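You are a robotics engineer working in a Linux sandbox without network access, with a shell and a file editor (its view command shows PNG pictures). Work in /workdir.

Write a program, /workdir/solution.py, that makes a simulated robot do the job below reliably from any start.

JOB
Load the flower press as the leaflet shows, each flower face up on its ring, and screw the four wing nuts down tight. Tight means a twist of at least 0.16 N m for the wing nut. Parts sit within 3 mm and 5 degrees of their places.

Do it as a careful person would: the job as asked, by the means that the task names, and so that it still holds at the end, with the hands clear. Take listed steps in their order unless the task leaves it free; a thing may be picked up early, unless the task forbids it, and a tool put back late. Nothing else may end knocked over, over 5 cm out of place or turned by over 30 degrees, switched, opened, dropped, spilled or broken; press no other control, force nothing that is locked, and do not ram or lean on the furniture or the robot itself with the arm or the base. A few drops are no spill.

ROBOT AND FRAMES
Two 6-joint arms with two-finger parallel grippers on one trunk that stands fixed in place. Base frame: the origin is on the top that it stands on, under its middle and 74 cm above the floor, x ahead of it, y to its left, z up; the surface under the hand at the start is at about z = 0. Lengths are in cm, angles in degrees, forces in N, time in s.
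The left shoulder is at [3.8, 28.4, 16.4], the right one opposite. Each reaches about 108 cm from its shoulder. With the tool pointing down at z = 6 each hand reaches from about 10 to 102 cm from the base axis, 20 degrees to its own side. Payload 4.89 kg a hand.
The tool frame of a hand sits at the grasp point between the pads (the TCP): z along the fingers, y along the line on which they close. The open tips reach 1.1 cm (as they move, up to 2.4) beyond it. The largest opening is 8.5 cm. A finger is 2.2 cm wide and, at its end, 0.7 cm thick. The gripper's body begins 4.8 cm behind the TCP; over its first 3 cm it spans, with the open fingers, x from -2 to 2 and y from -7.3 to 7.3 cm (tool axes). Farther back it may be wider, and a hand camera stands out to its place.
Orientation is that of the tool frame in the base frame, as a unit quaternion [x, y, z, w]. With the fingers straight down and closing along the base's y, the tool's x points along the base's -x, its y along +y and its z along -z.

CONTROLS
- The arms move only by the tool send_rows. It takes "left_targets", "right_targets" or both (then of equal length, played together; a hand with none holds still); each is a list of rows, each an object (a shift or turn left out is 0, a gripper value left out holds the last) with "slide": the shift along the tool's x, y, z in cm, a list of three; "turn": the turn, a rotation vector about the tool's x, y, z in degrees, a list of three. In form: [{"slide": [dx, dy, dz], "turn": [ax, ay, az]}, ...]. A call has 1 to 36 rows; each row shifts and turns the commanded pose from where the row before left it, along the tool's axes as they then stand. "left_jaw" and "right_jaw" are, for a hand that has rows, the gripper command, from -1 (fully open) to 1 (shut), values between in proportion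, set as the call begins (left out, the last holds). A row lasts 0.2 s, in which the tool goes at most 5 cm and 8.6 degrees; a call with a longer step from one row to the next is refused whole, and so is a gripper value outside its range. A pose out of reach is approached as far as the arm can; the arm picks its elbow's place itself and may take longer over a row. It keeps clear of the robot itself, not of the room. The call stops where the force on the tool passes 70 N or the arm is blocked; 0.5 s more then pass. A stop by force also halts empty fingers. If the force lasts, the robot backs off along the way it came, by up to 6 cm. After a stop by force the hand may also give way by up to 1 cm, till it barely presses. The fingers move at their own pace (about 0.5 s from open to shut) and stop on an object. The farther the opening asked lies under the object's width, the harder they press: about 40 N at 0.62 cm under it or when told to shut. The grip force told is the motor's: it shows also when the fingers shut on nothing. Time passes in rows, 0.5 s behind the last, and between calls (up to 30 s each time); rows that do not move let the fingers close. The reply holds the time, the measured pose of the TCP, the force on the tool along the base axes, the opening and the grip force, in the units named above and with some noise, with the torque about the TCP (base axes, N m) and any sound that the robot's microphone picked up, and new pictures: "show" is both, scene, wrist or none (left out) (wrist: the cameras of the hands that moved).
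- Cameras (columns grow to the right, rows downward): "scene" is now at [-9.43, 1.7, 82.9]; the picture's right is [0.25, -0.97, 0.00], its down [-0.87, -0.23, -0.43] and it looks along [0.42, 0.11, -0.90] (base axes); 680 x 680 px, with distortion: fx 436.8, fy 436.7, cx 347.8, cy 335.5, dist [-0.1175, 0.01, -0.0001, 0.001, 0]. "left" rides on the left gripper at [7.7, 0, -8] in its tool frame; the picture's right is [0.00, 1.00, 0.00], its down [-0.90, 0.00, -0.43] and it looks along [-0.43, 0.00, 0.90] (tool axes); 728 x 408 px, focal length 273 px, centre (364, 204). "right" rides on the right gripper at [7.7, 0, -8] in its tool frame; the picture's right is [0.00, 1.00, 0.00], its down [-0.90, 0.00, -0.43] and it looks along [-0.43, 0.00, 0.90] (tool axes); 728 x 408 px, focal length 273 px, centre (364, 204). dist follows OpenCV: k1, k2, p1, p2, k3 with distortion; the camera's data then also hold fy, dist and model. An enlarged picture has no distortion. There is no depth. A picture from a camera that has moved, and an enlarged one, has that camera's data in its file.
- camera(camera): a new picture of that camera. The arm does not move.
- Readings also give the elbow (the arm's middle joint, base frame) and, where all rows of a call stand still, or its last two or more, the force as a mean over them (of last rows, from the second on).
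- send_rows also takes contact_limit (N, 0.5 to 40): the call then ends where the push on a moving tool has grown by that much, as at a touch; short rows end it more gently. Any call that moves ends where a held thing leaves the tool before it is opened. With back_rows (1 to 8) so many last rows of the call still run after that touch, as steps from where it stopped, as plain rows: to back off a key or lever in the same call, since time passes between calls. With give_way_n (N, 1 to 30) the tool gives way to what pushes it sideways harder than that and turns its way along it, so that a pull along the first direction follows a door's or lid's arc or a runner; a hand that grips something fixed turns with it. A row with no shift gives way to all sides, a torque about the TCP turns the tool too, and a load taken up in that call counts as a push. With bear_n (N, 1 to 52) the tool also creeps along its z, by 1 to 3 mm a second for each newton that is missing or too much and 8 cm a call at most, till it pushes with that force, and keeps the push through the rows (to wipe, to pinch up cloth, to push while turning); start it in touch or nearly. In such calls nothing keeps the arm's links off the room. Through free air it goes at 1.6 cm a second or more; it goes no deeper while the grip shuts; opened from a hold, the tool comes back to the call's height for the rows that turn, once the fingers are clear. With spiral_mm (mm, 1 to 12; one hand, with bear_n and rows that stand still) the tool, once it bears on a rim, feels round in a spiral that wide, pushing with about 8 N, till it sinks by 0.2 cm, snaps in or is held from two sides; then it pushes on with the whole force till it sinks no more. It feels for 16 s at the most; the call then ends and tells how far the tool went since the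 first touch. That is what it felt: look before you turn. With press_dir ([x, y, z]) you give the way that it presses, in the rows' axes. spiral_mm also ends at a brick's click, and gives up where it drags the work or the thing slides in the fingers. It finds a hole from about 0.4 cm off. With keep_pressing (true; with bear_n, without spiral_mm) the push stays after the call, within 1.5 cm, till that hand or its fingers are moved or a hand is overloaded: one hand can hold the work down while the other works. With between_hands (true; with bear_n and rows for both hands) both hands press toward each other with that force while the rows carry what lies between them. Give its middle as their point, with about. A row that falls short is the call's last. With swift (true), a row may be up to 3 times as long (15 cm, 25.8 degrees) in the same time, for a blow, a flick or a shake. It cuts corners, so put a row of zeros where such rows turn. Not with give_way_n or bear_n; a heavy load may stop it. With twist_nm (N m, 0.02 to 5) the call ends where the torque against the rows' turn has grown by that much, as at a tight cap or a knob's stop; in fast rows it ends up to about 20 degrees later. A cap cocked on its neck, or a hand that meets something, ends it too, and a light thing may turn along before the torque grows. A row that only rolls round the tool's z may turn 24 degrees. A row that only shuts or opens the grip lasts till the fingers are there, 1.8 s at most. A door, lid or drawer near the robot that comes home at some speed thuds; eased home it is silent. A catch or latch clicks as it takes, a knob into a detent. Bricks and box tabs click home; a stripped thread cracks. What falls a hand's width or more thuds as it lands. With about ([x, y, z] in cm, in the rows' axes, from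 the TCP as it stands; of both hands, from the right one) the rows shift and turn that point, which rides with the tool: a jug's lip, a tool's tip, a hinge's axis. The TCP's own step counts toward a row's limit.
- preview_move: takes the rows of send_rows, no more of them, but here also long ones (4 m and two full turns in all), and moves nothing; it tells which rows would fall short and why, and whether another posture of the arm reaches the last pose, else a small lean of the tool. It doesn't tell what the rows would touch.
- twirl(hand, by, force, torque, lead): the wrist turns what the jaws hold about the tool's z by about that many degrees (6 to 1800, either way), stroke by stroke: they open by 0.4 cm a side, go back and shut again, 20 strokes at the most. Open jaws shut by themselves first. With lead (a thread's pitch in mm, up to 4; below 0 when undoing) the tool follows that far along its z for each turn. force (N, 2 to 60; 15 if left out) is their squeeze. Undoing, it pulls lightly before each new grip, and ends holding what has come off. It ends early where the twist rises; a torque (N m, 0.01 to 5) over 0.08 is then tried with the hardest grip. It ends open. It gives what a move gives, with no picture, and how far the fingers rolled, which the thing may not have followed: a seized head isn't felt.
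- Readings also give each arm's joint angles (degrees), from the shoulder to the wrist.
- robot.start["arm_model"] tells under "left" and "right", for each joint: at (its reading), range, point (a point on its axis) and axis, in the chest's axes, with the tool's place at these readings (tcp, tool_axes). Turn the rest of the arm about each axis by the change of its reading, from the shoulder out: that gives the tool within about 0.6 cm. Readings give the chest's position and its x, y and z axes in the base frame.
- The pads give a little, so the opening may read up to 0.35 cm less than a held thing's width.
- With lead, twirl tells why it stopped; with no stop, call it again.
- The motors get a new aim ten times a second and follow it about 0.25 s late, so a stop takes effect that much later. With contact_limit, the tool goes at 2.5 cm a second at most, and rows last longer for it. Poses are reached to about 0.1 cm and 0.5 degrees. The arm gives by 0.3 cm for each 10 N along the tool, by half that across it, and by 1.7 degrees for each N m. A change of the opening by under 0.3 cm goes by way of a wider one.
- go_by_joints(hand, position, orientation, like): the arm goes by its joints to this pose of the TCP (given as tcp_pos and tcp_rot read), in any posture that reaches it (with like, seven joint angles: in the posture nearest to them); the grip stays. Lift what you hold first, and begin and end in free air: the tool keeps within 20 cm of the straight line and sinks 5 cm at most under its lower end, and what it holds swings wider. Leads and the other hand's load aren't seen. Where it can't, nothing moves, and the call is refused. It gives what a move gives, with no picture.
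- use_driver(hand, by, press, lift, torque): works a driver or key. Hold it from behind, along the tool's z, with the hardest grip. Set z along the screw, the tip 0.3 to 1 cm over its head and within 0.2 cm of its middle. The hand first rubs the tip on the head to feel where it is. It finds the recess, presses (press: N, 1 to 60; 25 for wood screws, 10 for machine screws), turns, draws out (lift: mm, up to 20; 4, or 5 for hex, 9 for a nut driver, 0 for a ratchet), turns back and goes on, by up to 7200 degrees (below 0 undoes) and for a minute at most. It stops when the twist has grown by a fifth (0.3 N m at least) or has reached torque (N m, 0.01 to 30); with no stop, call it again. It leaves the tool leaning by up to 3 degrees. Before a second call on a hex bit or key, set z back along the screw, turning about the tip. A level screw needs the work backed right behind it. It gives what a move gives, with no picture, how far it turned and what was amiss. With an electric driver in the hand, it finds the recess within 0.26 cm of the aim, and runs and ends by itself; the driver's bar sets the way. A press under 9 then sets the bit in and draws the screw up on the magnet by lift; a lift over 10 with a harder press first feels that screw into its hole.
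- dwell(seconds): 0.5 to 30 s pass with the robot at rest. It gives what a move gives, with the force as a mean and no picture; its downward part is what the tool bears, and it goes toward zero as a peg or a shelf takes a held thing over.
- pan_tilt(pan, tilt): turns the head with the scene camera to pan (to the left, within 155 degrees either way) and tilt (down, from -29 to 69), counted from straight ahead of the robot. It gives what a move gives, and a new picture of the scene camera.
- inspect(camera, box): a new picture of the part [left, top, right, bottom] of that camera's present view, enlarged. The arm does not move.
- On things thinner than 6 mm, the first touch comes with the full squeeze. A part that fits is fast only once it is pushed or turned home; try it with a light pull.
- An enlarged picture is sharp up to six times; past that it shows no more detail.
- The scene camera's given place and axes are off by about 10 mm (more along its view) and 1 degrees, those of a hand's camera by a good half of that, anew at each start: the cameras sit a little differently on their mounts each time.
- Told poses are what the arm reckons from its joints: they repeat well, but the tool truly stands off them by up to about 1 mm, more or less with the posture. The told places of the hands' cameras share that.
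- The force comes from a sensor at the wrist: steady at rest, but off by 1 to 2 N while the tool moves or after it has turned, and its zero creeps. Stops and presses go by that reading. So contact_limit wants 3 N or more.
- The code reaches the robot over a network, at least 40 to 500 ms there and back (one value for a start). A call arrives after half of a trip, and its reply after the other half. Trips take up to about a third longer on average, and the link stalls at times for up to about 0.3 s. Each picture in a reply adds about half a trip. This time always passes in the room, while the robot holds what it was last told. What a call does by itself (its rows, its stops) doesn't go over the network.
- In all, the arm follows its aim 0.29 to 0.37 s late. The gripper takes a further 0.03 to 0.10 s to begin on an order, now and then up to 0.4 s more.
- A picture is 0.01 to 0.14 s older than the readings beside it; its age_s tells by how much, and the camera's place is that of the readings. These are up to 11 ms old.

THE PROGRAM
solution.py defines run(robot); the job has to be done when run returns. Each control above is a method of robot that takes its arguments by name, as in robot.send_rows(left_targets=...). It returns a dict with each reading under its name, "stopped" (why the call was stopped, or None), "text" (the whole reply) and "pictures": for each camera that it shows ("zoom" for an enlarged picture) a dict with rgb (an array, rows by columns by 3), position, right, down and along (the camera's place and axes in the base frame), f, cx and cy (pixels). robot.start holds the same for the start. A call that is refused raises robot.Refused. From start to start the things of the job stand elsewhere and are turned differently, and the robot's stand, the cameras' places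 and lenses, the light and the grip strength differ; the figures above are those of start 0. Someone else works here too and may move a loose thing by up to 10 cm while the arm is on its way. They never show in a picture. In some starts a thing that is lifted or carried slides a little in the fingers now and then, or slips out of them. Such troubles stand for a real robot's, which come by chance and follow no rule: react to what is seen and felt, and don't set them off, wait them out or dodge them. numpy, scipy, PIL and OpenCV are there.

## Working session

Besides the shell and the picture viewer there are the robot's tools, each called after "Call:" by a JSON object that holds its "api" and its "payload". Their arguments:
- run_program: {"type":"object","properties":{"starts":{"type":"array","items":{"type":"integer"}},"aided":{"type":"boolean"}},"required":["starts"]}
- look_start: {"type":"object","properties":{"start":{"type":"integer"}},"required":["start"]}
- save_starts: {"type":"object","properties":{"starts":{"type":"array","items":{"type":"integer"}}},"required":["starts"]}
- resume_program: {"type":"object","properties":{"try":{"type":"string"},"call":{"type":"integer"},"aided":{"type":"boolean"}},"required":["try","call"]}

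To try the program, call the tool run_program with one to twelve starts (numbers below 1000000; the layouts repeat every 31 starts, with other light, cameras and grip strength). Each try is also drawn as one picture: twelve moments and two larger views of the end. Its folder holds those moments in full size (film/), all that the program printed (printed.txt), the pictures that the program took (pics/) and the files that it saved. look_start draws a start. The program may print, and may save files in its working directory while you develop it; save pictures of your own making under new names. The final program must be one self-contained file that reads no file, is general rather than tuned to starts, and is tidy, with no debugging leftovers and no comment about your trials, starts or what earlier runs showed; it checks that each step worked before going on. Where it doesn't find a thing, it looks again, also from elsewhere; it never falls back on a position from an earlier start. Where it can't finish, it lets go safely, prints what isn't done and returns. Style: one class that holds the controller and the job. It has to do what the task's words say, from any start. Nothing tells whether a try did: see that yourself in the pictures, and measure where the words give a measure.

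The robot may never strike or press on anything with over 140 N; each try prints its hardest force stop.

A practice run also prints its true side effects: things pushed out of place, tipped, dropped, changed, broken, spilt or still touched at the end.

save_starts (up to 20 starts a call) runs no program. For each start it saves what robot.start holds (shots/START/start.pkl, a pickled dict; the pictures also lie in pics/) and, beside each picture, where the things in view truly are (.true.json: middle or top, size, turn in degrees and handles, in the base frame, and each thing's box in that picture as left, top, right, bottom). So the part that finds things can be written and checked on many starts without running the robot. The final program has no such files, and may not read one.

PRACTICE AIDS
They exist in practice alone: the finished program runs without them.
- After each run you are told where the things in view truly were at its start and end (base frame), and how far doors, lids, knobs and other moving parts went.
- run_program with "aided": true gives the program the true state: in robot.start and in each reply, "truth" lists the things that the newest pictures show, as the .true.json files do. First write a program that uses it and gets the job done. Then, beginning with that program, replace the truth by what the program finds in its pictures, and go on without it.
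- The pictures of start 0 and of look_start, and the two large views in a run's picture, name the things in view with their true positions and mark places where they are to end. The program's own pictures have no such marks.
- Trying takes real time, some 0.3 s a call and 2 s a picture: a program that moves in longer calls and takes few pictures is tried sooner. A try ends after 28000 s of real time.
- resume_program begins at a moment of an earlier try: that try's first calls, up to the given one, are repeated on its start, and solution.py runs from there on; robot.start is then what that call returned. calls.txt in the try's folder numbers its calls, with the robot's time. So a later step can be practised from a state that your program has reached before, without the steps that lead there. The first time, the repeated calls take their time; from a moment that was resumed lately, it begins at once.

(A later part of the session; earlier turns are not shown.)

Call:
{"api": "run_program", "payload": {"starts": [1019,1021,1014,1016,1017,1008,1009,1004,998,995]}}

```text
start 1019: the program ran to its end; ended at 456 s after 374 calls; force stops 0; side effects: none; picture: runs/075_start1019/film.png
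truly, at the start (base frame, cm): blotter pad middle [13.3, 21.7, 2.9], turned -99.0 degrees; blotter pad middle [21.8, 44.0, 2.9], turned -91.0 degrees; blotter pad middle [50.9, 31.6, 2.9], turned -99.0 degrees; daisy head middle [39.8, 9.4, 2.3], turned -91.0 degrees; daisy head middle [39.7, 2.2, 2.3], turned -91.0 degrees; daisy head middle [39.7, -5.0, 2.3], turned -91.0 degrees; daisy head middle [39.6, -12.2, 2.3], turned -91.0 degrees; gerbera head middle [39.5, -20.2, 2.3], turned -91.0 degrees; press top board middle [24.7, -9.6, 4.6], turned -105.0 degrees; washer middle [9.3, -25.0, 1.9], turned -98.0 degrees; washer middle [14.3, -25.7, 1.9], turned -98.0 degrees; washer middle [19.2, -26.4, 1.9], turned -98.0 degrees; washer middle [24.2, -27.1, 1.9], turned -98.0 degrees; wing nut middle [35.2, -26.9, 1.0], turned 172.0 degrees; wing nut middle [23.4, -42.3, 1.0], turned -148.0 degrees; wing nut middle [36.2, -40.1, 1.0], turned -130.0 degrees
truly, at the end (base frame, cm): blotter pad middle [25.5, 8.0, 2.2], turned -90.0 degrees; blotter pad middle [9.5, 54.3, 2.9], turned -23.0 degrees; blotter pad middle [50.9, 31.6, 2.9], turned -99.0 degrees; daisy head middle [22.5, 5.1, 2.8], turned -166.0 degrees; daisy head middle [28.4, 10.9, 2.8], turned 179.0 degrees; daisy head middle [28.3, 5.1, 2.8], turned -76.0 degrees; daisy head middle [22.5, 10.9, 2.8], turned -76.0 degrees; gerbera head middle [39.5, -20.2, 2.3], turned -91.0 degrees; press top board middle [24.7, -9.6, 4.6], turned -105.0 degrees; washer middle [9.3, -25.0, 1.9], turned -98.0 degrees; washer middle [14.3, -25.7, 1.9], turned -98.0 degrees; washer middle [19.2, -26.4, 1.9], turned -98.0 degrees; washer middle [24.2, -27.1, 1.9], turned -98.0 degrees; wing nut middle [35.2, -26.9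, 1.0], turned 172.0 degrees; wing nut middle [23.4, -42.3, 1.0], turned -148.0 degrees; wing nut middle [36.2, -40.1, 1.0], turned -130.0 degrees
Trying again: the pad did not come along
Trying again: a finger does not get under the pad
Trying again: the pad did not come along
Trying again: the pad did not come along
Trying again: the pad did not come along
Stopped: the pad did not come along. Not done: the second pad, the gerbera, the third pad, the top board, the washers, putting on the wing nuts, tightening wing nut 1, tightening wing nut 2, tightening wing nut 3, tightening wing nut 4.

start 1021: the program ran to its end; ended at 1889 s after 1414 calls; force stops 0; side effects: none; picture: runs/075_start1021/film.png
truly, at the start (base frame, cm): blotter pad middle [20.4, 19.3, 2.9], turned -121.0 degrees; blotter pad middle [24.1, 42.2, 2.9], turned -90.0 degrees; blotter pad middle [49.7, 30.9, 2.9], turned -68.0 degrees; daisy head middle [47.2, 13.6, 2.3], turned -95.0 degrees; daisy head middle [46.6, 6.4, 2.3], turned -95.0 degrees; daisy head middle [46.0, -0.8, 2.3], turned -95.0 degrees; daisy head middle [45.4, -7.9, 2.3], turned -95.0 degrees; gerbera head middle [44.7, -15.9, 2.3], turned -95.0 degrees; press top board middle [29.7, -18.1, 4.6], turned -107.0 degrees; washer middle [22.1, -32.2, 1.9], turned -90.0 degrees; washer middle [27.1, -32.2, 1.9], turned -90.0 degrees; washer middle [32.1, -32.2, 1.9], turned -90.0 degrees; wing nut middle [6.8, -19.8, 1.0], turned -26.0 degrees; wing nut middle [45.1, -29.9, 1.0], turned 169.0 degrees; wing nut middle [43.7, -38.4, 1.0], turned -173.0 degrees; leaflet middle [61.6, -8.0, 13.3], turned -89.0 degrees
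truly, at the end (base frame, cm): blotter pad middle [30.5, 2.9, 4.5], turned -90.0 degrees; blotter pad middle [30.5, 3.0, 3.3], turned -90.0 degrees; blotter pad middle [30.5, 3.2, 2.1], turned -90.0 degrees; press top board middle [30.5, 3.0, 7.0], turned -90.0 degrees; washer middle [24.3, -3.2, 6.2], turned -25.0 degrees; washer middle [24.2, 9.2, 6.2], turned 30.0 degrees; washer middle [36.7, -3.2, 6.2], turned -37.0 degrees; washer middle [36.7, 9.2, 6.2], turned -30.0 degrees; wing nut middle [24.3, 9.2, 7.3], turned 79.0 degrees; wing nut middle [36.7, -3.2, 7.3], turned -50.0 degrees; wing nut middle [36.7, 9.2, 7.3], turned 143.0 degrees; wing nut middle [24.3, -3.2, 7.3], turned -116.0 degrees; rest block middle [24.1, 42.2, 1.3], turned -90.0 degrees; parts board middle [24.6, -35.0, 0.9], turned -90.0 degrees; rest block middle [49.7, 30.9, 1.3], turned -68.0 degrees; clay plant pot middle [63.0, 55.0, 7.0], turned -90.0 degrees
Trying again: the left hand has no clear way to [ 22. -32.   8.]
Trying again: a nut is not where it was
The press is loaded and its four wing nuts are tight.

start 1014: the program ran to its end; ended at 1823 s after 1339 calls; force stops 0; side effects: none; picture: runs/075_start1014/film.png
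truly, at the start (base frame, cm): blotter pad middle [23.1, 29.0, 2.9], turned -102.0 degrees; blotter pad middle [24.4, 53.5, 2.9], turned -89.0 degrees; blotter pad middle [53.5, 39.0, 2.9], turned -73.0 degrees; daisy head middle [48.0, 17.0, 2.3], turned -102.0 degrees; daisy head middle [46.5, 10.0, 2.3], turned -102.0 degrees; daisy head middle [45.1, 2.9, 2.3], turned -102.0 degrees; daisy head middle [43.6, -4.1, 2.3], turned -102.0 degrees; gerbera head middle [42.0, -12.0, 2.3], turned -102.0 degrees; press top board middle [21.9, -4.0, 4.6], turned -124.0 degrees; washer middle [25.0, -22.2, 1.9], turned -90.0 degrees; washer middle [30.0, -22.2, 1.9], turned -90.0 degrees; washer middle [35.0, -22.2, 1.9], turned -90.0 degrees; washer middle [40.0, -22.2, 1.9], turned -90.0 degrees; wing nut middle [30.7, -29.8, 1.8], turned -156.0 degrees; wing nut middle [46.7, -24.9, 1.0], turned 157.0 degrees; wing nut middle [29.2, -38.6, 1.0], turned 55.0 degrees
truly, at the end (base frame, cm): blotter pad middle [30.5, 13.0, 2.1], turned -90.0 degrees; blotter pad middle [30.5, 13.0, 3.3], turned -90.0 degrees; blotter pad middle [30.5, 12.9, 4.5], turned 0.0 degrees; press top board middle [30.5, 13.0, 7.0], turned -90.0 degrees; washer middle [24.3, 19.2, 6.2], turned -16.0 degrees; washer middle [36.7, 6.8, 6.2], turned -32.0 degrees; washer middle [24.3, 6.9, 6.2], turned -21.0 degrees; washer middle [36.7, 19.3, 6.2], turned -26.0 degrees; wing nut middle [24.3, 6.8, 7.3], turned -101.0 degrees; wing nut middle [36.7, 19.2, 7.3], turned -124.0 degrees; wing nut middle [24.3, 19.2, 7.3], turned 75.0 degrees; wing nut middle [36.7, 6.8, 7.3], turned -40.0 degrees; rest block middle [24.4, 53.5, 1.3], turned -89.0 degrees; rest block middle [53.5, 39.0, 1.3],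 turned -73.0 degrees; rest block middle [23.1, 29.0, 1.3], turned -102.0 degrees; parts board middle [32.5, -25.0, 0.9], turned -90.0 degrees
Trying again: a nut is out of reach
The press is loaded and its four wing nuts are tight.

start 1016: the program ran to its end; ended at 1888 s after 1367 calls; force stops 0; side effects: none; picture: runs/075_start1016/film.png
truly, at the start (base frame, cm): blotter pad middle [22.7, 32.6, 2.9], turned -106.0 degrees; blotter pad middle [23.3, 53.3, 2.9], turned -82.0 degrees; blotter pad middle [51.4, 40.5, 2.9], turned -66.0 degrees; daisy head middle [41.3, 21.1, 2.3], turned -86.0 degrees; daisy head middle [41.8, 13.9, 2.3], turned -86.0 degrees; daisy head middle [42.3, 6.7, 2.3], turned -86.0 degrees; daisy head middle [42.8, -0.5, 2.3], turned -86.0 degrees; gerbera head middle [43.4, -8.5, 2.3], turned -86.0 degrees; press top board middle [19.5, -1.3, 4.6], turned -55.0 degrees; washer middle [28.4, -27.6, 1.9], turned -84.0 degrees; washer middle [33.4, -27.0, 1.9], turned -84.0 degrees; washer middle [38.3, -26.5, 1.9], turned -84.0 degrees; washer middle [43.3, -25.9, 1.9], turned -84.0 degrees; wing nut middle [20.3, -27.9, 1.0], turned -40.0 degrees; wing nut middle [8.8, -20.9, 1.0], turned 117.0 degrees; wing nut middle [4.7, -13.3, 1.0], turned 2.0 degrees
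truly, at the end (base frame, cm): blotter pad middle [30.5, 13.0, 3.3], turned -90.0 degrees; blotter pad middle [30.5, 13.1, 2.1], turned -90.0 degrees; blotter pad middle [30.5, 13.0, 4.5], turned -180.0 degrees; press top board middle [30.5, 12.9, 7.0], turned 0.0 degrees; washer middle [24.4, 19.2, 6.2], turned -16.0 degrees; washer middle [36.7, 19.2, 6.2], turned -26.0 degrees; washer middle [36.7, 6.9, 6.2], turned -31.0 degrees; wing nut middle [36.7, 6.8, 7.3], turned 137.0 degrees; wing nut middle [24.3, 19.2, 7.3], turned -119.0 degrees; wing nut middle [24.3, 6.8, 7.3], turned 70.0 degrees; wing nut middle [36.7, 19.2, 7.3], turned -103.0 degrees; rest block middle [51.4, 40.5, 1.3], turned -66.0 degrees; parts board middle [36.2, -29.6, 0.9], turned -84.0 degrees; rest block middle [22.7, 32.6, 1.3], turned -106.0 degrees
Trying again: a nut is not where it was
The press is loaded and its four wing nuts are tight.

start 1017: the program ran to its end; ended at 1552 s after 1301 calls; force stops 0; side effects: none; picture: runs/075_start1017/film.png
truly, at the start (base frame, cm): blotter pad middle [23.6, 32.3, 2.9], turned -72.0 degrees; blotter pad middle [50.4, 40.2, 2.9], turned -68.0 degrees; daisy head middle [40.8, 23.0, 2.3], turned -80.0 degrees; daisy head middle [42.1, 15.9, 2.3], turned -80.0 degrees; daisy head middle [43.4, 8.8, 2.3], turned -80.0 degrees; daisy head middle [44.8, 1.7, 2.3], turned -80.0 degrees; gerbera head middle [46.2, -6.1, 2.3], turned -80.0 degrees; press top board middle [18.2, -4.7, 4.6], turned -64.0 degrees; washer middle [19.9, -20.3, 1.9], turned -95.0 degrees; washer middle [24.9, -20.7, 1.9], turned -95.0 degrees; washer middle [29.9, -21.1, 1.9], turned -95.0 degrees; washer middle [34.9, -21.5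, 1.9], turned -95.0 degrees; wing nut middle [42.8, -24.5, 1.0], turned -131.0 degrees; wing nut middle [9.7, -21.4, 1.0], turned -25.0 degrees; wing nut middle [23.2, -24.6, 1.8], turned 7.0 degrees; wing nut middle [40.3, -37.0, 1.0], turned 142.0 degrees
truly, at the end (base frame, cm): blotter pad middle [30.5, 12.9, 2.1], turned -180.0 degrees; blotter pad middle [30.5, 13.0, 3.3], turned -90.0 degrees; blotter pad middle [30.5, 13.0, 4.5], turned -180.0 degrees; daisy head middle [27.6, 10.0, 2.7], turned 115.0 degrees; daisy head middle [27.6, 15.8, 2.7], turned -124.0 degrees; press top board middle [30.6, 13.0, 7.0], turned -90.0 degrees; washer middle [36.6, 6.8, 6.2], turned -32.0 degrees; washer middle [24.3, 19.2, 6.2], turned -16.0 degrees; washer middle [24.3, 6.8, 6.2], turned -21.0 degrees; washer middle [36.7, 19.3, 6.2], turned -26.0 degrees; wing nut middle [36.7, 19.2, 7.3], turned -107.0 degrees; wing nut middle [36.7, 6.8, 7.3], turned -42.0 degrees; wing nut middle [24.3, 19.2, 7.3], turned -47.0 degrees; wing nut middle [24.3, 6.8, 7.3], turned -104.0 degrees; rest block middle [50.4, 40.2, 1.3], turned -68.0 degrees; rest block middle [23.6, 32.3, 1.3], turned -72.0 degrees
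The press is loaded and its four wing nuts are tight.

start 1008: the program ran to its end; ended at 2011 s after 1403 calls; force stops 0; side effects: none; picture: runs/075_start1008/film.png
truly, at the start (base frame, cm): blotter pad middle [27.3, 30.8, 2.9], turned -87.0 degrees; blotter pad middle [25.2, 56.2, 2.9], turned -79.0 degrees; blotter pad middle [49.0, 42.3, 2.9], turned -101.0 degrees; daisy head middle [44.1, 28.7, 2.3], turned -88.0 degrees; daisy head middle [44.4, 21.5, 2.3], turned -88.0 degrees; daisy head middle [44.7, 14.3, 2.3], turned -88.0 degrees; daisy head middle [45.0, 7.1, 2.3], turned -88.0 degrees; gerbera head middle [45.3, -0.9, 2.3], turned -88.0 degrees; press top board middle [31.1, -5.7, 4.6], turned -93.0 degrees; washer middle [22.9, -20.5, 1.9], turned -88.0 degrees; washer middle [27.8, -20.3, 1.9], turned -88.0 degrees; washer middle [32.8, -20.2, 1.9], turned -88.0 degrees; washer middle [37.8, -20.0, 1.9], turned -88.0 degrees; wing nut middle [47.5, -33.5, 1.0], turned -109.0 degrees; wing nut middle [45.0, -22.8, 1.0], turned -72.0 degrees; wing nut middle [10.3, -23.3, 1.0], turned 151.0 degrees
truly, at the end (base frame, cm): blotter pad middle [30.5, 13.0, 3.3], turned -90.0 degrees; blotter pad middle [30.4, 13.0, 2.1], turned -90.0 degrees; blotter pad middle [30.5, 13.0, 4.5], turned 0.0 degrees; gerbera head middle [30.4, 13.1, 3.9], turned -73.0 degrees; press top board middle [30.5, 12.9, 7.0], turned -90.0 degrees; washer middle [24.3, 19.3, 6.2], turned -16.0 degrees; washer middle [36.8, 6.8, 6.2], turned -31.0 degrees; washer middle [24.3, 6.8, 6.2], turned -20.0 degrees; washer middle [36.7, 19.2, 6.2], turned -26.0 degrees; wing nut middle [24.3, 6.8, 7.3], turned -103.0 degrees; wing nut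 middle [36.7, 19.2, 7.3], turned -110.0 degrees; wing nut middle [36.7, 6.8, 7.3], turned 141.0 degrees; wing nut middle [24.3, 19.2, 7.3], turned -98.0 degrees; rest block middle [49.0, 42.3, 1.3], turned -101.0 degrees; rest block middle [25.2, 56.2, 1.3], turned -79.0 degrees; rest block middle [27.3, 30.8, 1.3], turned -87.0 degrees
Trying again: a finger does not get under the pad
Trying again: a finger does not get under the pad
Trying again: a finger does not get under the pad
Trying again: the nut did not come along
The press is loaded and its four wing nuts are tight.

start 1009: the program ran to its end; ended at 1797 s after 1485 calls; force stops 0; side effects: none; picture: runs/075_start1009/film.png
truly, at the start (base frame, cm): blotter pad middle [25.6, 30.6, 2.9], turned -58.0 degrees; blotter pad middle [26.3, 52.6, 2.9], turned -101.0 degrees; blotter pad middle [51.0, 39.2, 2.9], turned -81.0 degrees; daisy head middle [44.7, 24.2, 2.3], turned -98.0 degrees; daisy head middle [43.8, 17.0, 2.3], turned -98.0 degrees; daisy head middle [42.9, 9.9, 2.3], turned -98.0 degrees; daisy head middle [41.9, 2.8, 2.3], turned -98.0 degrees; gerbera head middle [40.9, -5.2, 2.3], turned -98.0 degrees; press top board middle [22.6, -6.7, 4.6], turned -89.0 degrees; washer middle [25.2, -25.6, 1.9], turned -89.0 degrees; washer middle [30.2, -25.6, 1.9], turned -89.0 degrees; washer middle [35.2, -25.5, 1.9], turned -89.0 degrees; washer middle [40.2, -25.4, 1.9], turned -89.0 degrees; wing nut middle [20.7, -18.9, 1.0], turned -55.0 degrees; wing nut middle [55.1, -28.8, 1.0], turned -143.0 degrees; wing nut middle [53.8, -23.3, 1.0], turned 91.0 degrees
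truly, at the end (base frame, cm): blotter pad middle [30.5, 13.0, 2.1], turned -90.0 degrees; blotter pad middle [30.6, 13.0, 3.3], turned -90.0 degrees; blotter pad middle [30.5, 13.0, 4.5], turned -90.0 degrees; daisy head middle [27.6, 15.8, 2.7], turned -113.0 degrees; daisy head middle [33.5, 15.9, 2.7], turned -22.0 degrees; press top board middle [30.5, 13.0, 7.0], turned -90.0 degrees; washer middle [24.3, 19.2, 6.2], turned -16.0 degrees; washer middle [36.7, 6.8, 6.2], turned -31.0 degrees; washer middle [36.7, 19.2, 6.2], turned -27.0 degrees; wing nut middle [24.3, 6.8, 7.3], turned -99.0 degrees; wing nut middle [24.3, 19.2, 7.3], turned -97.0 degrees; wing nut middle [36.7, 6.8, 7.3], turned 65.0 degrees; wing nut middle [36.7, 19.2, 7.3], turned -112.0 degrees; rest block middle [26.3, 52.6, 1.3], turned -101.0 degrees; rest block middle [51.0, 39.2, 1.3], turned -81.0 degrees; rest block middle [25.6, 30.6, 1.3], turned -58.0 degrees
The press is loaded and its four wing nuts are tight.

start 1004: the program ran to its end; ended at 1927 s after 1337 calls; force stops 0; side effects: none; picture: runs/075_start1004/film.png
truly, at the start (base frame, cm): blotter pad middle [18.8, 18.3, 2.9], turned -69.0 degrees; blotter pad middle [29.5, 43.1, 2.9], turned -88.0 degrees; blotter pad middle [48.3, 29.8, 2.9], turned -82.0 degrees; daisy head middle [46.0, 13.8, 2.3], turned -90.0 degrees; daisy head middle [46.0, 6.6, 2.3], turned -90.0 degrees; daisy head middle [46.0, -0.6, 2.3], turned -90.0 degrees; daisy head middle [46.0, -7.8, 2.3], turned -90.0 degrees; gerbera head middle [46.0, -15.8, 2.3], turned -90.0 degrees; press top board middle [31.9, -17.5, 4.6], turned -97.0 degrees; washer middle [28.3, -32.8, 1.9], turned -99.0 degrees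; washer middle [33.2, -33.5, 1.9], turned -99.0 degrees; washer middle [38.1, -34.3, 1.9], turned -99.0 degrees; wing nut middle [10.0, -7.2, 1.0], turned -81.0 degrees; wing nut middle [7.1, -21.1, 1.0], turned -127.0 degrees; wing nut middle [54.9, -40.0, 1.0], turned 151.0 degrees; wing nut middle [45.4, -27.1, 1.0], turned 53.0 degrees
truly, at the end (base frame, cm): blotter pad middle [30.6, 3.0, 4.5], turned -90.0 degrees; blotter pad middle [30.6, 3.0, 3.3], turned -90.0 degrees; blotter pad middle [30.5, 3.2, 2.1], turned -90.0 degrees; daisy head middle [27.5, 6.0, 2.7], turned -104.0 degrees; daisy head middle [27.5, 0.2, 2.7], turned -166.0 degrees; press top board middle [30.5, 3.0, 7.0], turned -90.0 degrees; washer middle [24.3, 9.2, 6.2], turned -154.0 degrees; washer middle [36.6, -3.2, 6.2], turned -149.0 degrees; washer middle [24.4, -3.2, 6.2], turned -29.0 degrees; washer middle [36.7, 9.2, 6.2], turned -34.0 degrees; wing nut middle [24.3, 9.2, 7.3], turned -57.0 degrees; wing nut middle [36.7, -3.2, 7.3], turned -45.0 degrees; wing nut middle [24.3, -3.2, 7.3], turned -105.0 degrees; wing nut middle [36.7, 9.2, 7.3], turned 134.0 degrees; rest block middle [29.5, 43.1, 1.3], turned -88.0 degrees; parts board middle [30.3, -35.9, 0.9], turned -99.0 degrees
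The press is loaded and its four wing nuts are tight.

start 998: the program ran to its end; ended at 1800 s after 1343 calls; force stops 0; side effects: none; picture: runs/075_start998/film.png
truly, at the start (base frame, cm): blotter pad middle [17.1, 21.0, 2.9], turned -98.0 degrees; blotter pad middle [22.1, 45.5, 2.9], turned -96.0 degrees; blotter pad middle [43.6, 34.2, 2.9], turned -63.0 degrees; daisy head middle [46.9, 15.3, 2.3], turned -90.0 degrees; daisy head middle [46.9, 8.1, 2.3], turned -90.0 degrees; daisy head middle [46.9, 0.9, 2.3], turned -90.0 degrees; daisy head middle [46.9, -6.3, 2.3], turned -90.0 degrees; gerbera head middle [46.9, -14.3, 2.3], turned -90.0 degrees; press top board middle [21.7, -15.2, 4.6], turned -86.0 degrees; washer middle [21.1, -31.3, 1.9], turned -89.0 degrees; washer middle [26.1, -31.3, 1.9], turned -89.0 degrees; washer middle [31.1, -31.2, 1.9], turned -89.0 degrees; washer middle [36.1, -31.1, 1.9], turned -89.0 degrees; wing nut middle [47.7, -22.7, 1.0], turned 89.0 degrees; wing nut middle [43.2, -32.1, 1.0], turned 103.0 degrees; wing nut middle [51.6, -42.4, 1.0], turned 68.0 degrees
truly, at the end (base frame, cm): blotter pad middle [30.6, 3.0, 2.1], turned -90.0 degrees; blotter pad middle [30.5, 3.1, 4.5], turned -90.0 degrees; blotter pad middle [30.5, 3.1, 3.3], turned -90.0 degrees; daisy head middle [27.7, 6.0, 2.7], turned -105.0 degrees; daisy head middle [27.7, 0.1, 2.7], turned 166.0 degrees; press top board middle [30.6, 2.9, 7.0], turned -90.0 degrees; washer middle [24.3, 9.2, 6.2], turned -152.0 degrees; washer middle [36.7, -3.2, 6.2], turned -146.0 degrees; washer middle [24.3, -3.1, 6.2], turned -24.0 degrees; washer middle [36.6, 9.2, 6.2], turned -31.0 degrees; wing nut middle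 [36.7, 9.2, 7.3], turned 139.0 degrees; wing nut middle [36.7, -3.2, 7.3], turned 51.0 degrees; wing nut middle [24.3, 9.2, 7.3], turned 76.0 degrees; wing nut middle [24.3, -3.2, 7.3], turned -117.0 degrees; rest block middle [23.1, 46.8, 1.3], turned -100.0 degrees; rest block middle [43.6, 34.2, 1.3], turned -63.0 degrees
The press is loaded and its four wing nuts are tight.

start 995: the program ran to its end; ended at 2049 s after 1345 calls; force stops 0; side effects: none; picture: runs/075_start995/film.png
truly, at the start (base frame, cm): blotter pad middle [19.7, 20.2, 2.9], turned -107.0 degrees; blotter pad middle [23.6, 46.1, 2.9], turned -57.0 degrees; blotter pad middle [46.6, 33.3, 2.9], turned -107.0 degrees; daisy head middle [45.2, 15.1, 2.3], turned -90.0 degrees; daisy head middle [45.2, 7.9, 2.3], turned -90.0 degrees; daisy head middle [45.3, 0.7, 2.3], turned -90.0 degrees; daisy head middle [45.3, -6.5, 2.3], turned -90.0 degrees; gerbera head middle [45.4, -14.5, 2.3], turned -90.0 degrees; press top board middle [32.7, -14.3, 4.6], turned -87.0 degrees; washer middle [26.4, -30.3, 1.9], turned -90.0 degrees; washer middle [31.4, -30.4, 1.9], turned -90.0 degrees; washer middle [36.4, -30.4, 1.9], turned -90.0 degrees; washer middle [41.4, -30.4, 1.9], turned -90.0 degrees; wing nut middle [46.1, -21.2, 1.0], turned -21.0 degrees; wing nut middle [16.0, -9.0, 1.0], turned 30.0 degrees; wing nut middle [32.0, -42.5, 1.0], turned 82.0 degrees
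truly, at the end (base frame, cm): blotter pad middle [30.5, 3.0, 2.1], turned -90.0 degrees; blotter pad middle [30.3, 3.0, 3.3], turned 0.0 degrees; blotter pad middle [30.5, 3.0, 4.5], turned 0.0 degrees; daisy head middle [27.6, 0.0, 2.7], turned -103.0 degrees; daisy head middle [33.4, 5.8, 2.7], turned -104.0 degrees; press top board middle [30.6, 2.9, 7.0], turned -90.0 degrees; washer middle [24.3, 9.2, 6.2], turned -151.0 degrees; washer middle [24.3, -3.2, 6.2], turned -25.0 degrees; washer middle [36.7, 9.2, 6.2], turned -31.0 degrees; washer middle [36.7, -3.2, 6.2], turned -38.0 degrees; wing nut middle [36.7, 9.2, 7.3], turned -40.0 degrees; wing nut middle [24.3, -3.2, 7.3], turned -59.0 degrees; wing nut middle [36.7, -3.2, 7.3], turned -117.0 degrees; wing nut middle [24.3, 9.2, 7.3], turned 121.0 degrees; rest block middle [23.6, 46.1, 1.3], turned -57.0 degrees; parts board middle [33.9, -33.2, 0.9], turned -90.0 degrees
The press is loaded and its four wing nuts are tight.
```

```bash
cd /workdir && cmp solution.py dev/solution_075.py && echo same && wc solution.py && python3 dev/lint.py; ls runs | tail -12; ls runs/075_start1019 runs/075_start1019/film; ls runs/075_start1019/pics | grep png | wc -l; cat runs/075_start1019/printed.txt
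```

```text
same
  1964  12543 110370 solution.py
1964 lines; long: []
074_start53
074_start8
075_start1004
075_start1008
075_start1009
075_start1014
075_start1016
075_start1017
075_start1019
075_start1021
075_start995
075_start998
runs/075_start1019:
calls.txt
film
film.png
pics
printed.txt
solution.py

runs/075_start1019/film:
00_0s.png
01_24s.png
02_52s.png
03_74s.png
04_101s.png
05_133s.png
06_157s.png
07_195s.png
08_245s.png
09_304s.png
10_375s.png
11_456s.png
68
Trying again: the pad did not come along
Trying again: a finger does not get under the pad
Trying again: the pad did not come along
Trying again: the pad did not come along
Trying again: the pad did not come along
Stopped: the pad did not come along. Not done: the second pad, the gerbera, the third pad, the top board, the washers, putting on the wing nuts, tightening wing nut 1, tightening wing nut 2, tightening wing nut 3, tightening wing nut 4.
```

```bash
cd /workdir && for d in runs/075_*; do [ -d $d ] && { echo "== $d"; cat $d/printed.txt; }; done; grep -n '#' solution.py | head -60
```

```text
== runs/075_start1004
The press is loaded and its four wing nuts are tight.
== runs/075_start1008
Trying again: a finger does not get under the pad
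Trying again: a finger does not get under the pad
Trying again: a finger does not get under the pad
Trying again: the nut did not come along
The press is loaded and its four wing nuts are tight.
== runs/075_start1009
The press is loaded and its four wing nuts are tight.
== runs/075_start1014
Trying again: a nut is out of reach
The press is loaded and its four wing nuts are tight.
== runs/075_start1016
Trying again: a nut is not where it was
The press is loaded and its four wing nuts are tight.
== runs/075_start1017
The press is loaded and its four wing nuts are tight.
== runs/075_start1019
Trying again: the pad did not come along
Trying again: a finger does not get under the pad
Trying again: the pad did not come along
Trying again: the pad did not come along
Trying again: the pad did not come along
Stopped: the pad did not come along. Not done: the second pad, the gerbera, the third pad, the top board, the washers, putting on the wing nuts, tightening wing nut 1, tightening wing nut 2, tightening wing nut 3, tightening wing nut 4.
== runs/075_start1021
Trying again: the left hand has no clear way to [ 22. -32.   8.]
Trying again: a nut is not where it was
The press is loaded and its four wing nuts are tight.
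== runs/075_start995
The press is loaded and its four wing nuts are tight.
== runs/075_start998
The press is loaded and its four wing nuts are tight.
21:# Sizes of the parts, in cm.
36:# Parts that are gripped from above: their width between the fingers, how far under that the fingers are told
37:# to go, the force in N that a gentle grip must reach, how far the finger tips reach below the face that is
38:# measured, that face's height above the part's foot, how far above that face the fingers bear, and the
39:# heights that the part may lie on.
50:# The seeming shift that tells of a slide in the fingers, and how far a part that misses a bolt sinks on its tip.
52:# How far the idle arm may be swung outward, and how far a hand may lean to reach in beside an arm's foot.
54:# How far a hand may lean either way to stand a nut up, with ample room and with little.
56:# The distance from an arm's foot at which its elbow is neither straight nor folded.
58:# Pinching a pad: the openings of the fingers, how far they reach over its edge, and its slope in degrees.
60:# The distance from an arm's foot to the middle of a pad that can be raised without touching it.
62:# How far off square the fingers may cross a pad's edge.
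64:# Turning a wing nut: the two openings of the fingers, the wrist angle at which a stroke ends, and the twist in N m.
68:# The room that each thing takes: middles and half sizes of boxes, from the middle of its upper face.
86:# Colours are log(red / green) and log(blue / green).
89:# Which of x, y, z and the turns about them a fit may change.
119:    # ------------------------------------------------------------ geometry
181:    # ---------------------------------------------------------- kinematics
257:    # ----------------------------------------------------------- clearance
452:    # -------------------------------------------------------------- motion
548:    # ------------------------------------------------------------ pictures
670:    # ------------------------------------------------------- model fitting
760:    # ------------------------------------------------------------- finders
900:        # An outline hardly tells which way a nut tilts, so a pose that needs no prop is preferred.
933:    # -------------------------------------------------------------- survey
1152:    # ---------------------------------------------------------------- pads
1336:    # ------------------------------------------------- gripping from above
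1662:    # ------------------------------------------------------------- flowers
1700:    # ----------------------------------------------------------- top board
1741:    # ---------------------------------------------------- washers and nuts
1878:    # ----------------------------------------------------------------- job
```

View /workdir/runs/075_start1019/film.png

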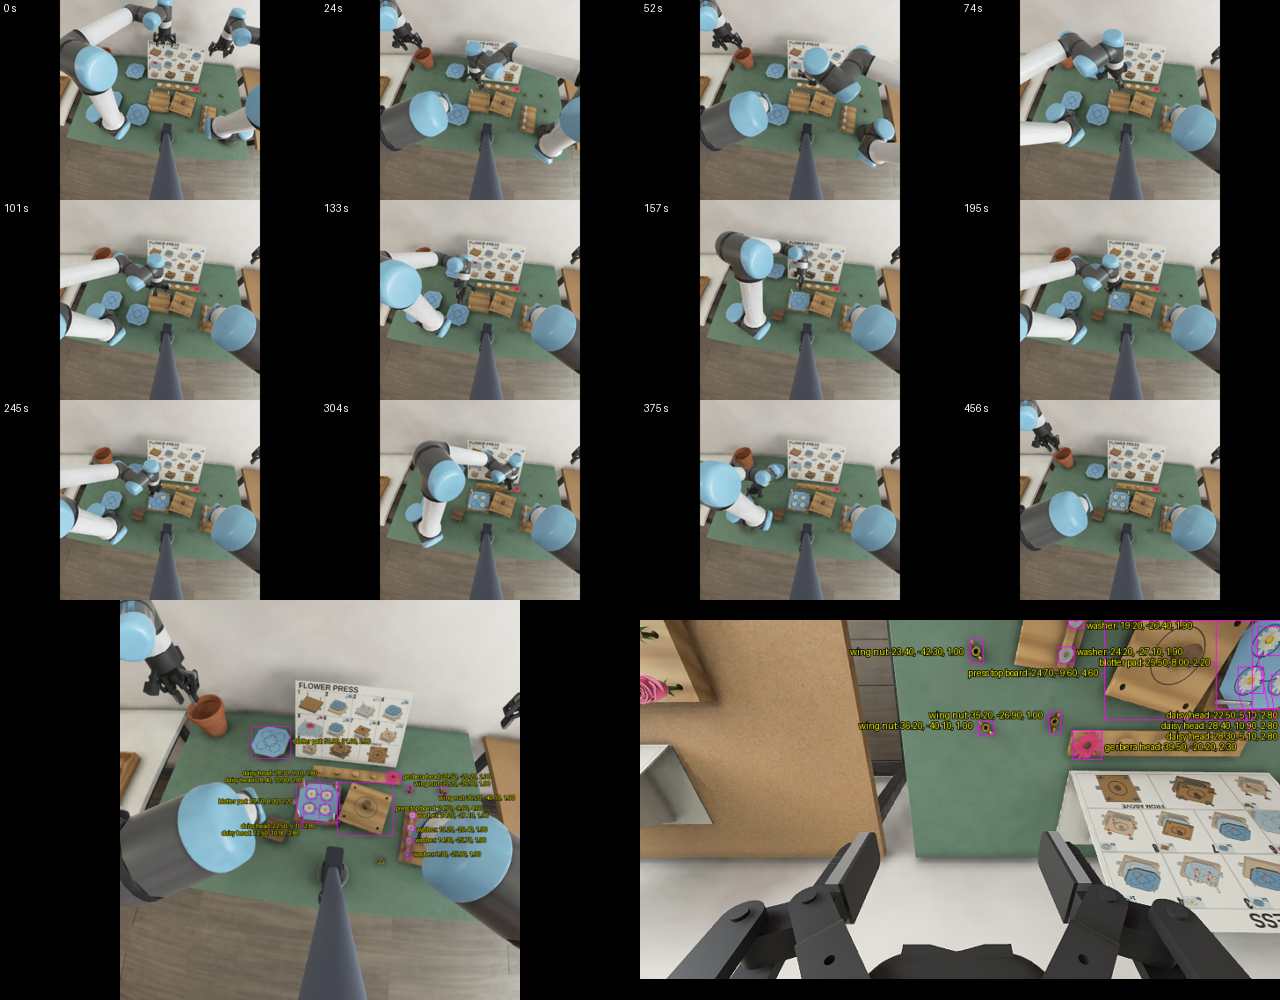

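```bash
cd /workdir && cat runs/075_start1019/calls.txt | cut -c1-200 | head -330 | awk 'NR>60' | head -270; ls runs/075_start1019/pics | grep png | tr '\n' ' '
```

```text
61 78.9 s inspect
62 79.5 s preview_move
63 79.6 s preview_move
64 81.4 s send_rows
65 81.5 s inspect
66 82.1 s preview_move
67 82.3 s preview_move
68 86.7 s send_rows
69 86.8 s inspect
70 87.4 s preview_move
71 87.6 s preview_move
72 89.4 s send_rows
73 89.5 s inspect
74 90.1 s preview_move
75 90.3 s preview_move
76 94.7 s send_rows
77 94.8 s inspect
78 95.4 s preview_move
79 95.6 s preview_move
80 97.4 s send_rows
81 97.5 s inspect
82 98.2 s preview_move
83 98.4 s preview_move
84 101.0 s send_rows
85 101.1 s inspect
86 101.7 s preview_move
87 101.9 s preview_move
88 107.9 s send_rows
89 108.0 s camera
90 110.1 s preview_move
91 110.3 s preview_move
92 116.0 s send_rows
93 116.2 s camera
94 118.0 s preview_move
95 118.2 s preview_move
96 121.5 s send_rows
97 121.7 s camera
98 123.4 s preview_move
99 127.0 s send_rows
100 127.1 s inspect
101 129.1 s preview_move
102 129.3 s preview_move
103 133.1 s send_rows
104 133.2 s inspect
105 136.3 s send_rows
106 138.1 s send_rows
107 140.1 s send_rows
108 141.4 s send_rows
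109 142.8 s send_rows
110 143.4 s preview_move
111 145.6 s send_rows
112 145.8 s inspect
113 147.5 s send_rows
114 150.1 s send_rows
115 150.2 s inspect
116 151.8 s send_rows
117 152.9 s send_rows
118 157.1 s send_rows
119 158.7 s send_rows
120 158.8 s inspect
121 159.2 s preview_move
122 159.4 s preview_move
123 165.3 s send_rows
124 165.5 s inspect
125 166.6 s preview_move
126 166.8 s preview_move
127 168.9 s send_rows
128 169.1 s inspect
129 169.4 s preview_move
130 171.1 s send_rows
131 171.2 s inspect
132 171.5 s preview_move
133 172.7 s send_rows
134 175.2 s send_rows
135 177.2 s send_rows
136 178.4 s send_rows
137 180.0 s send_rows
138 181.5 s send_rows
139 181.7 s inspect
140 182.0 s preview_move
141 182.2 s preview_move
142 185.1 s send_rows
143 187.0 s send_rows
144 187.1 s inspect
145 188.4 s send_rows
146 189.4 s send_rows
147 190.3 s send_rows
148 191.3 s send_rows
149 192.3 s send_rows
150 193.4 s send_rows
151 195.0 s send_rows
152 195.2 s preview_move
153 195.3 s preview_move
154 197.5 s send_rows
155 197.7 s inspect
156 198.7 s preview_move
157 198.8 s preview_move
158 201.4 s send_rows
159 201.6 s inspect
160 201.8 s preview_move
161 203.6 s send_rows
162 203.7 s inspect
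163 204.0 s preview_move
164 205.2 s send_rows
165 207.7 s send_rows
166 209.9 s send_rows
167 210.9 s send_rows
168 212.0 s send_rows
169 213.6 s send_rows
170 215.2 s send_rows
171 215.3 s inspect
172 215.7 s preview_move
173 215.9 s preview_move
174 218.0 s send_rows
175 219.8 s send_rows
176 220.0 s inspect
177 221.2 s send_rows
178 222.2 s send_rows
179 223.4 s send_rows
180 225.0 s send_rows
181 225.1 s preview_move
182 225.4 s preview_move
183 227.6 s send_rows
184 227.7 s inspect
185 228.2 s preview_move
186 228.4 s preview_move
187 230.2 s send_rows
188 230.4 s inspect
189 230.7 s preview_move
190 232.2 s send_rows
191 232.4 s inspect
192 232.7 s preview_move
193 233.8 s send_rows
194 236.4 s send_rows
195 238.9 s send_rows
196 239.9 s send_rows
197 241.2 s send_rows
198 243.0 s send_rows
199 244.5 s send_rows
200 244.7 s inspect
201 245.0 s preview_move
202 245.2 s preview_move
203 246.5 s send_rows
204 248.3 s send_rows
205 248.4 s inspect
206 249.7 s send_rows
207 250.7 s send_rows
208 251.6 s send_rows
209 252.6 s send_rows
210 253.6 s send_rows
211 254.7 s send_rows
212 256.3 s send_rows
213 256.5 s preview_move
214 256.6 s preview_move
215 258.9 s send_rows
216 259.1 s inspect
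217 259.8 s preview_move
218 260.0 s preview_move
219 262.1 s send_rows
220 262.3 s inspect
221 262.6 s preview_move
222 264.1 s send_rows
223 264.3 s inspect
224 264.6 s preview_move
225 265.8 s send_rows
226 268.3 s send_rows
227 270.3 s send_rows
228 271.5 s send_rows
229 273.0 s send_rows
230 274.6 s send_rows
231 274.8 s inspect
232 275.0 s preview_move
233 275.2 s preview_move
234 278.2 s send_rows
235 279.9 s send_rows
236 280.1 s inspect
237 281.4 s send_rows
238 282.4 s send_rows
239 283.3 s send_rows
240 284.3 s send_rows
241 285.3 s send_rows
242 286.8 s send_rows
243 288.4 s send_rows
244 288.6 s preview_move
245 288.8 s preview_move
246 291.0 s send_rows
247 291.2 s inspect
248 291.8 s preview_move
249 291.9 s preview_move
250 294.7 s send_rows
251 294.9 s inspect
252 295.1 s preview_move
253 296.5 s send_rows
254 296.7 s inspect
255 296.9 s preview_move
256 298.1 s send_rows
257 300.7 s send_rows
258 302.9 s send_rows
259 304.0 s send_rows
260 305.6 s send_rows
261 307.2 s send_rows
262 307.3 s inspect
263 307.6 s preview_move
264 307.8 s preview_move
265 310.4 s send_rows
266 312.2 s send_rows
267 312.3 s inspect
268 313.6 s send_rows
269 314.6 s send_rows
270 315.5 s send_rows
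271 316.5 s send_rows
272 317.5 s send_rows
273 318.6 s send_rows
274 320.2 s send_rows
275 320.4 s preview_move
276 320.6 s preview_move
277 322.7 s send_rows
278 322.9 s inspect
279 323.8 s preview_move
280 324.0 s preview_move
281 327.6 s send_rows
282 327.8 s inspect
283 330.8 s send_rows
284 332.7 s send_rows
285 334.9 s send_rows
286 336.0 s send_rows
287 337.4 s send_rows
288 338.7 s send_rows
289 339.9 s send_rows
290 341.5 s send_rows
291 342.4 s send_rows
292 342.6 s preview_move
293 342.8 s preview_move
294 345.4 s send_rows
295 345.5 s camera
296 347.2 s preview_move
297 347.4 s preview_move
298 349.9 s send_rows
299 350.1 s inspect
300 353.2 s send_rows
301 354.7 s send_rows
302 355.7 s send_rows
303 357.3 s send_rows
304 359.0 s send_rows
305 359.2 s preview_move
306 359.4 s preview_move
307 362.1 s send_rows
308 362.2 s camera
309 363.8 s preview_move
310 364.0 s preview_move
311 366.5 s send_rows
312 366.7 s inspect
313 369.8 s send_rows
314 371.6 s send_rows
315 373.8 s send_rows
316 375.1 s send_rows
317 376.5 s send_rows
318 377.9 s send_rows
319 379.2 s send_rows
320 380.9 s send_rows
321 381.9 s send_rows
322 382.1 s preview_move
323 382.3 s preview_move
324 385.0 s send_rows
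325 385.2 s camera
326 387.6 s preview_move
327 387.8 s preview_move
328 390.4 s send_rows
329 390.5 s inspect
330 393.6 s send_rows
000_left.png 000_right.png 000_scene.png 008_scene.png 013_zoom.png 018_zoom.png 022_zoom.png 027_zoom.png 031_zoom.png 036_zoom.png 040_zoom.png 045_zoom.png 049_right.png 055_right.png 060_right.png 067_zoom.png 072_zoom.png 077_zoom.png 082_zoom.png 086_zoom.png 091_zoom.png 095_zoom.png 100_zoom.png 105_left.png 110_left.png 114_left.png 118_zoom.png 123_zoom.png 132_zoom.png 136_zoom.png 142_zoom.png 146_zoom.png 151_zoom.png 154_zoom.png 163_zoom.png 169_zoom.png 181_zoom.png 185_zoom.png 188_zoom.png 198_zoom.png 204_zoom.png 212_zoom.png 216_zoom.png 220_zoom.png 230_zoom.png 235_zoom.png 247_zoom.png 251_zoom.png 254_zoom.png 263_zoom.png 268_zoom.png 280_zoom.png 284_zoom.png 287_zoom.png 296_zoom.png 301_zoom.png 313_zoom.png 317_zoom.png 331_left.png 335_zoom.png 345_left.png 349_zoom.png 363_left.png 367_zoom.png 381_left.png 385_zoom.png 399_left.png 403_zoom.png 
```

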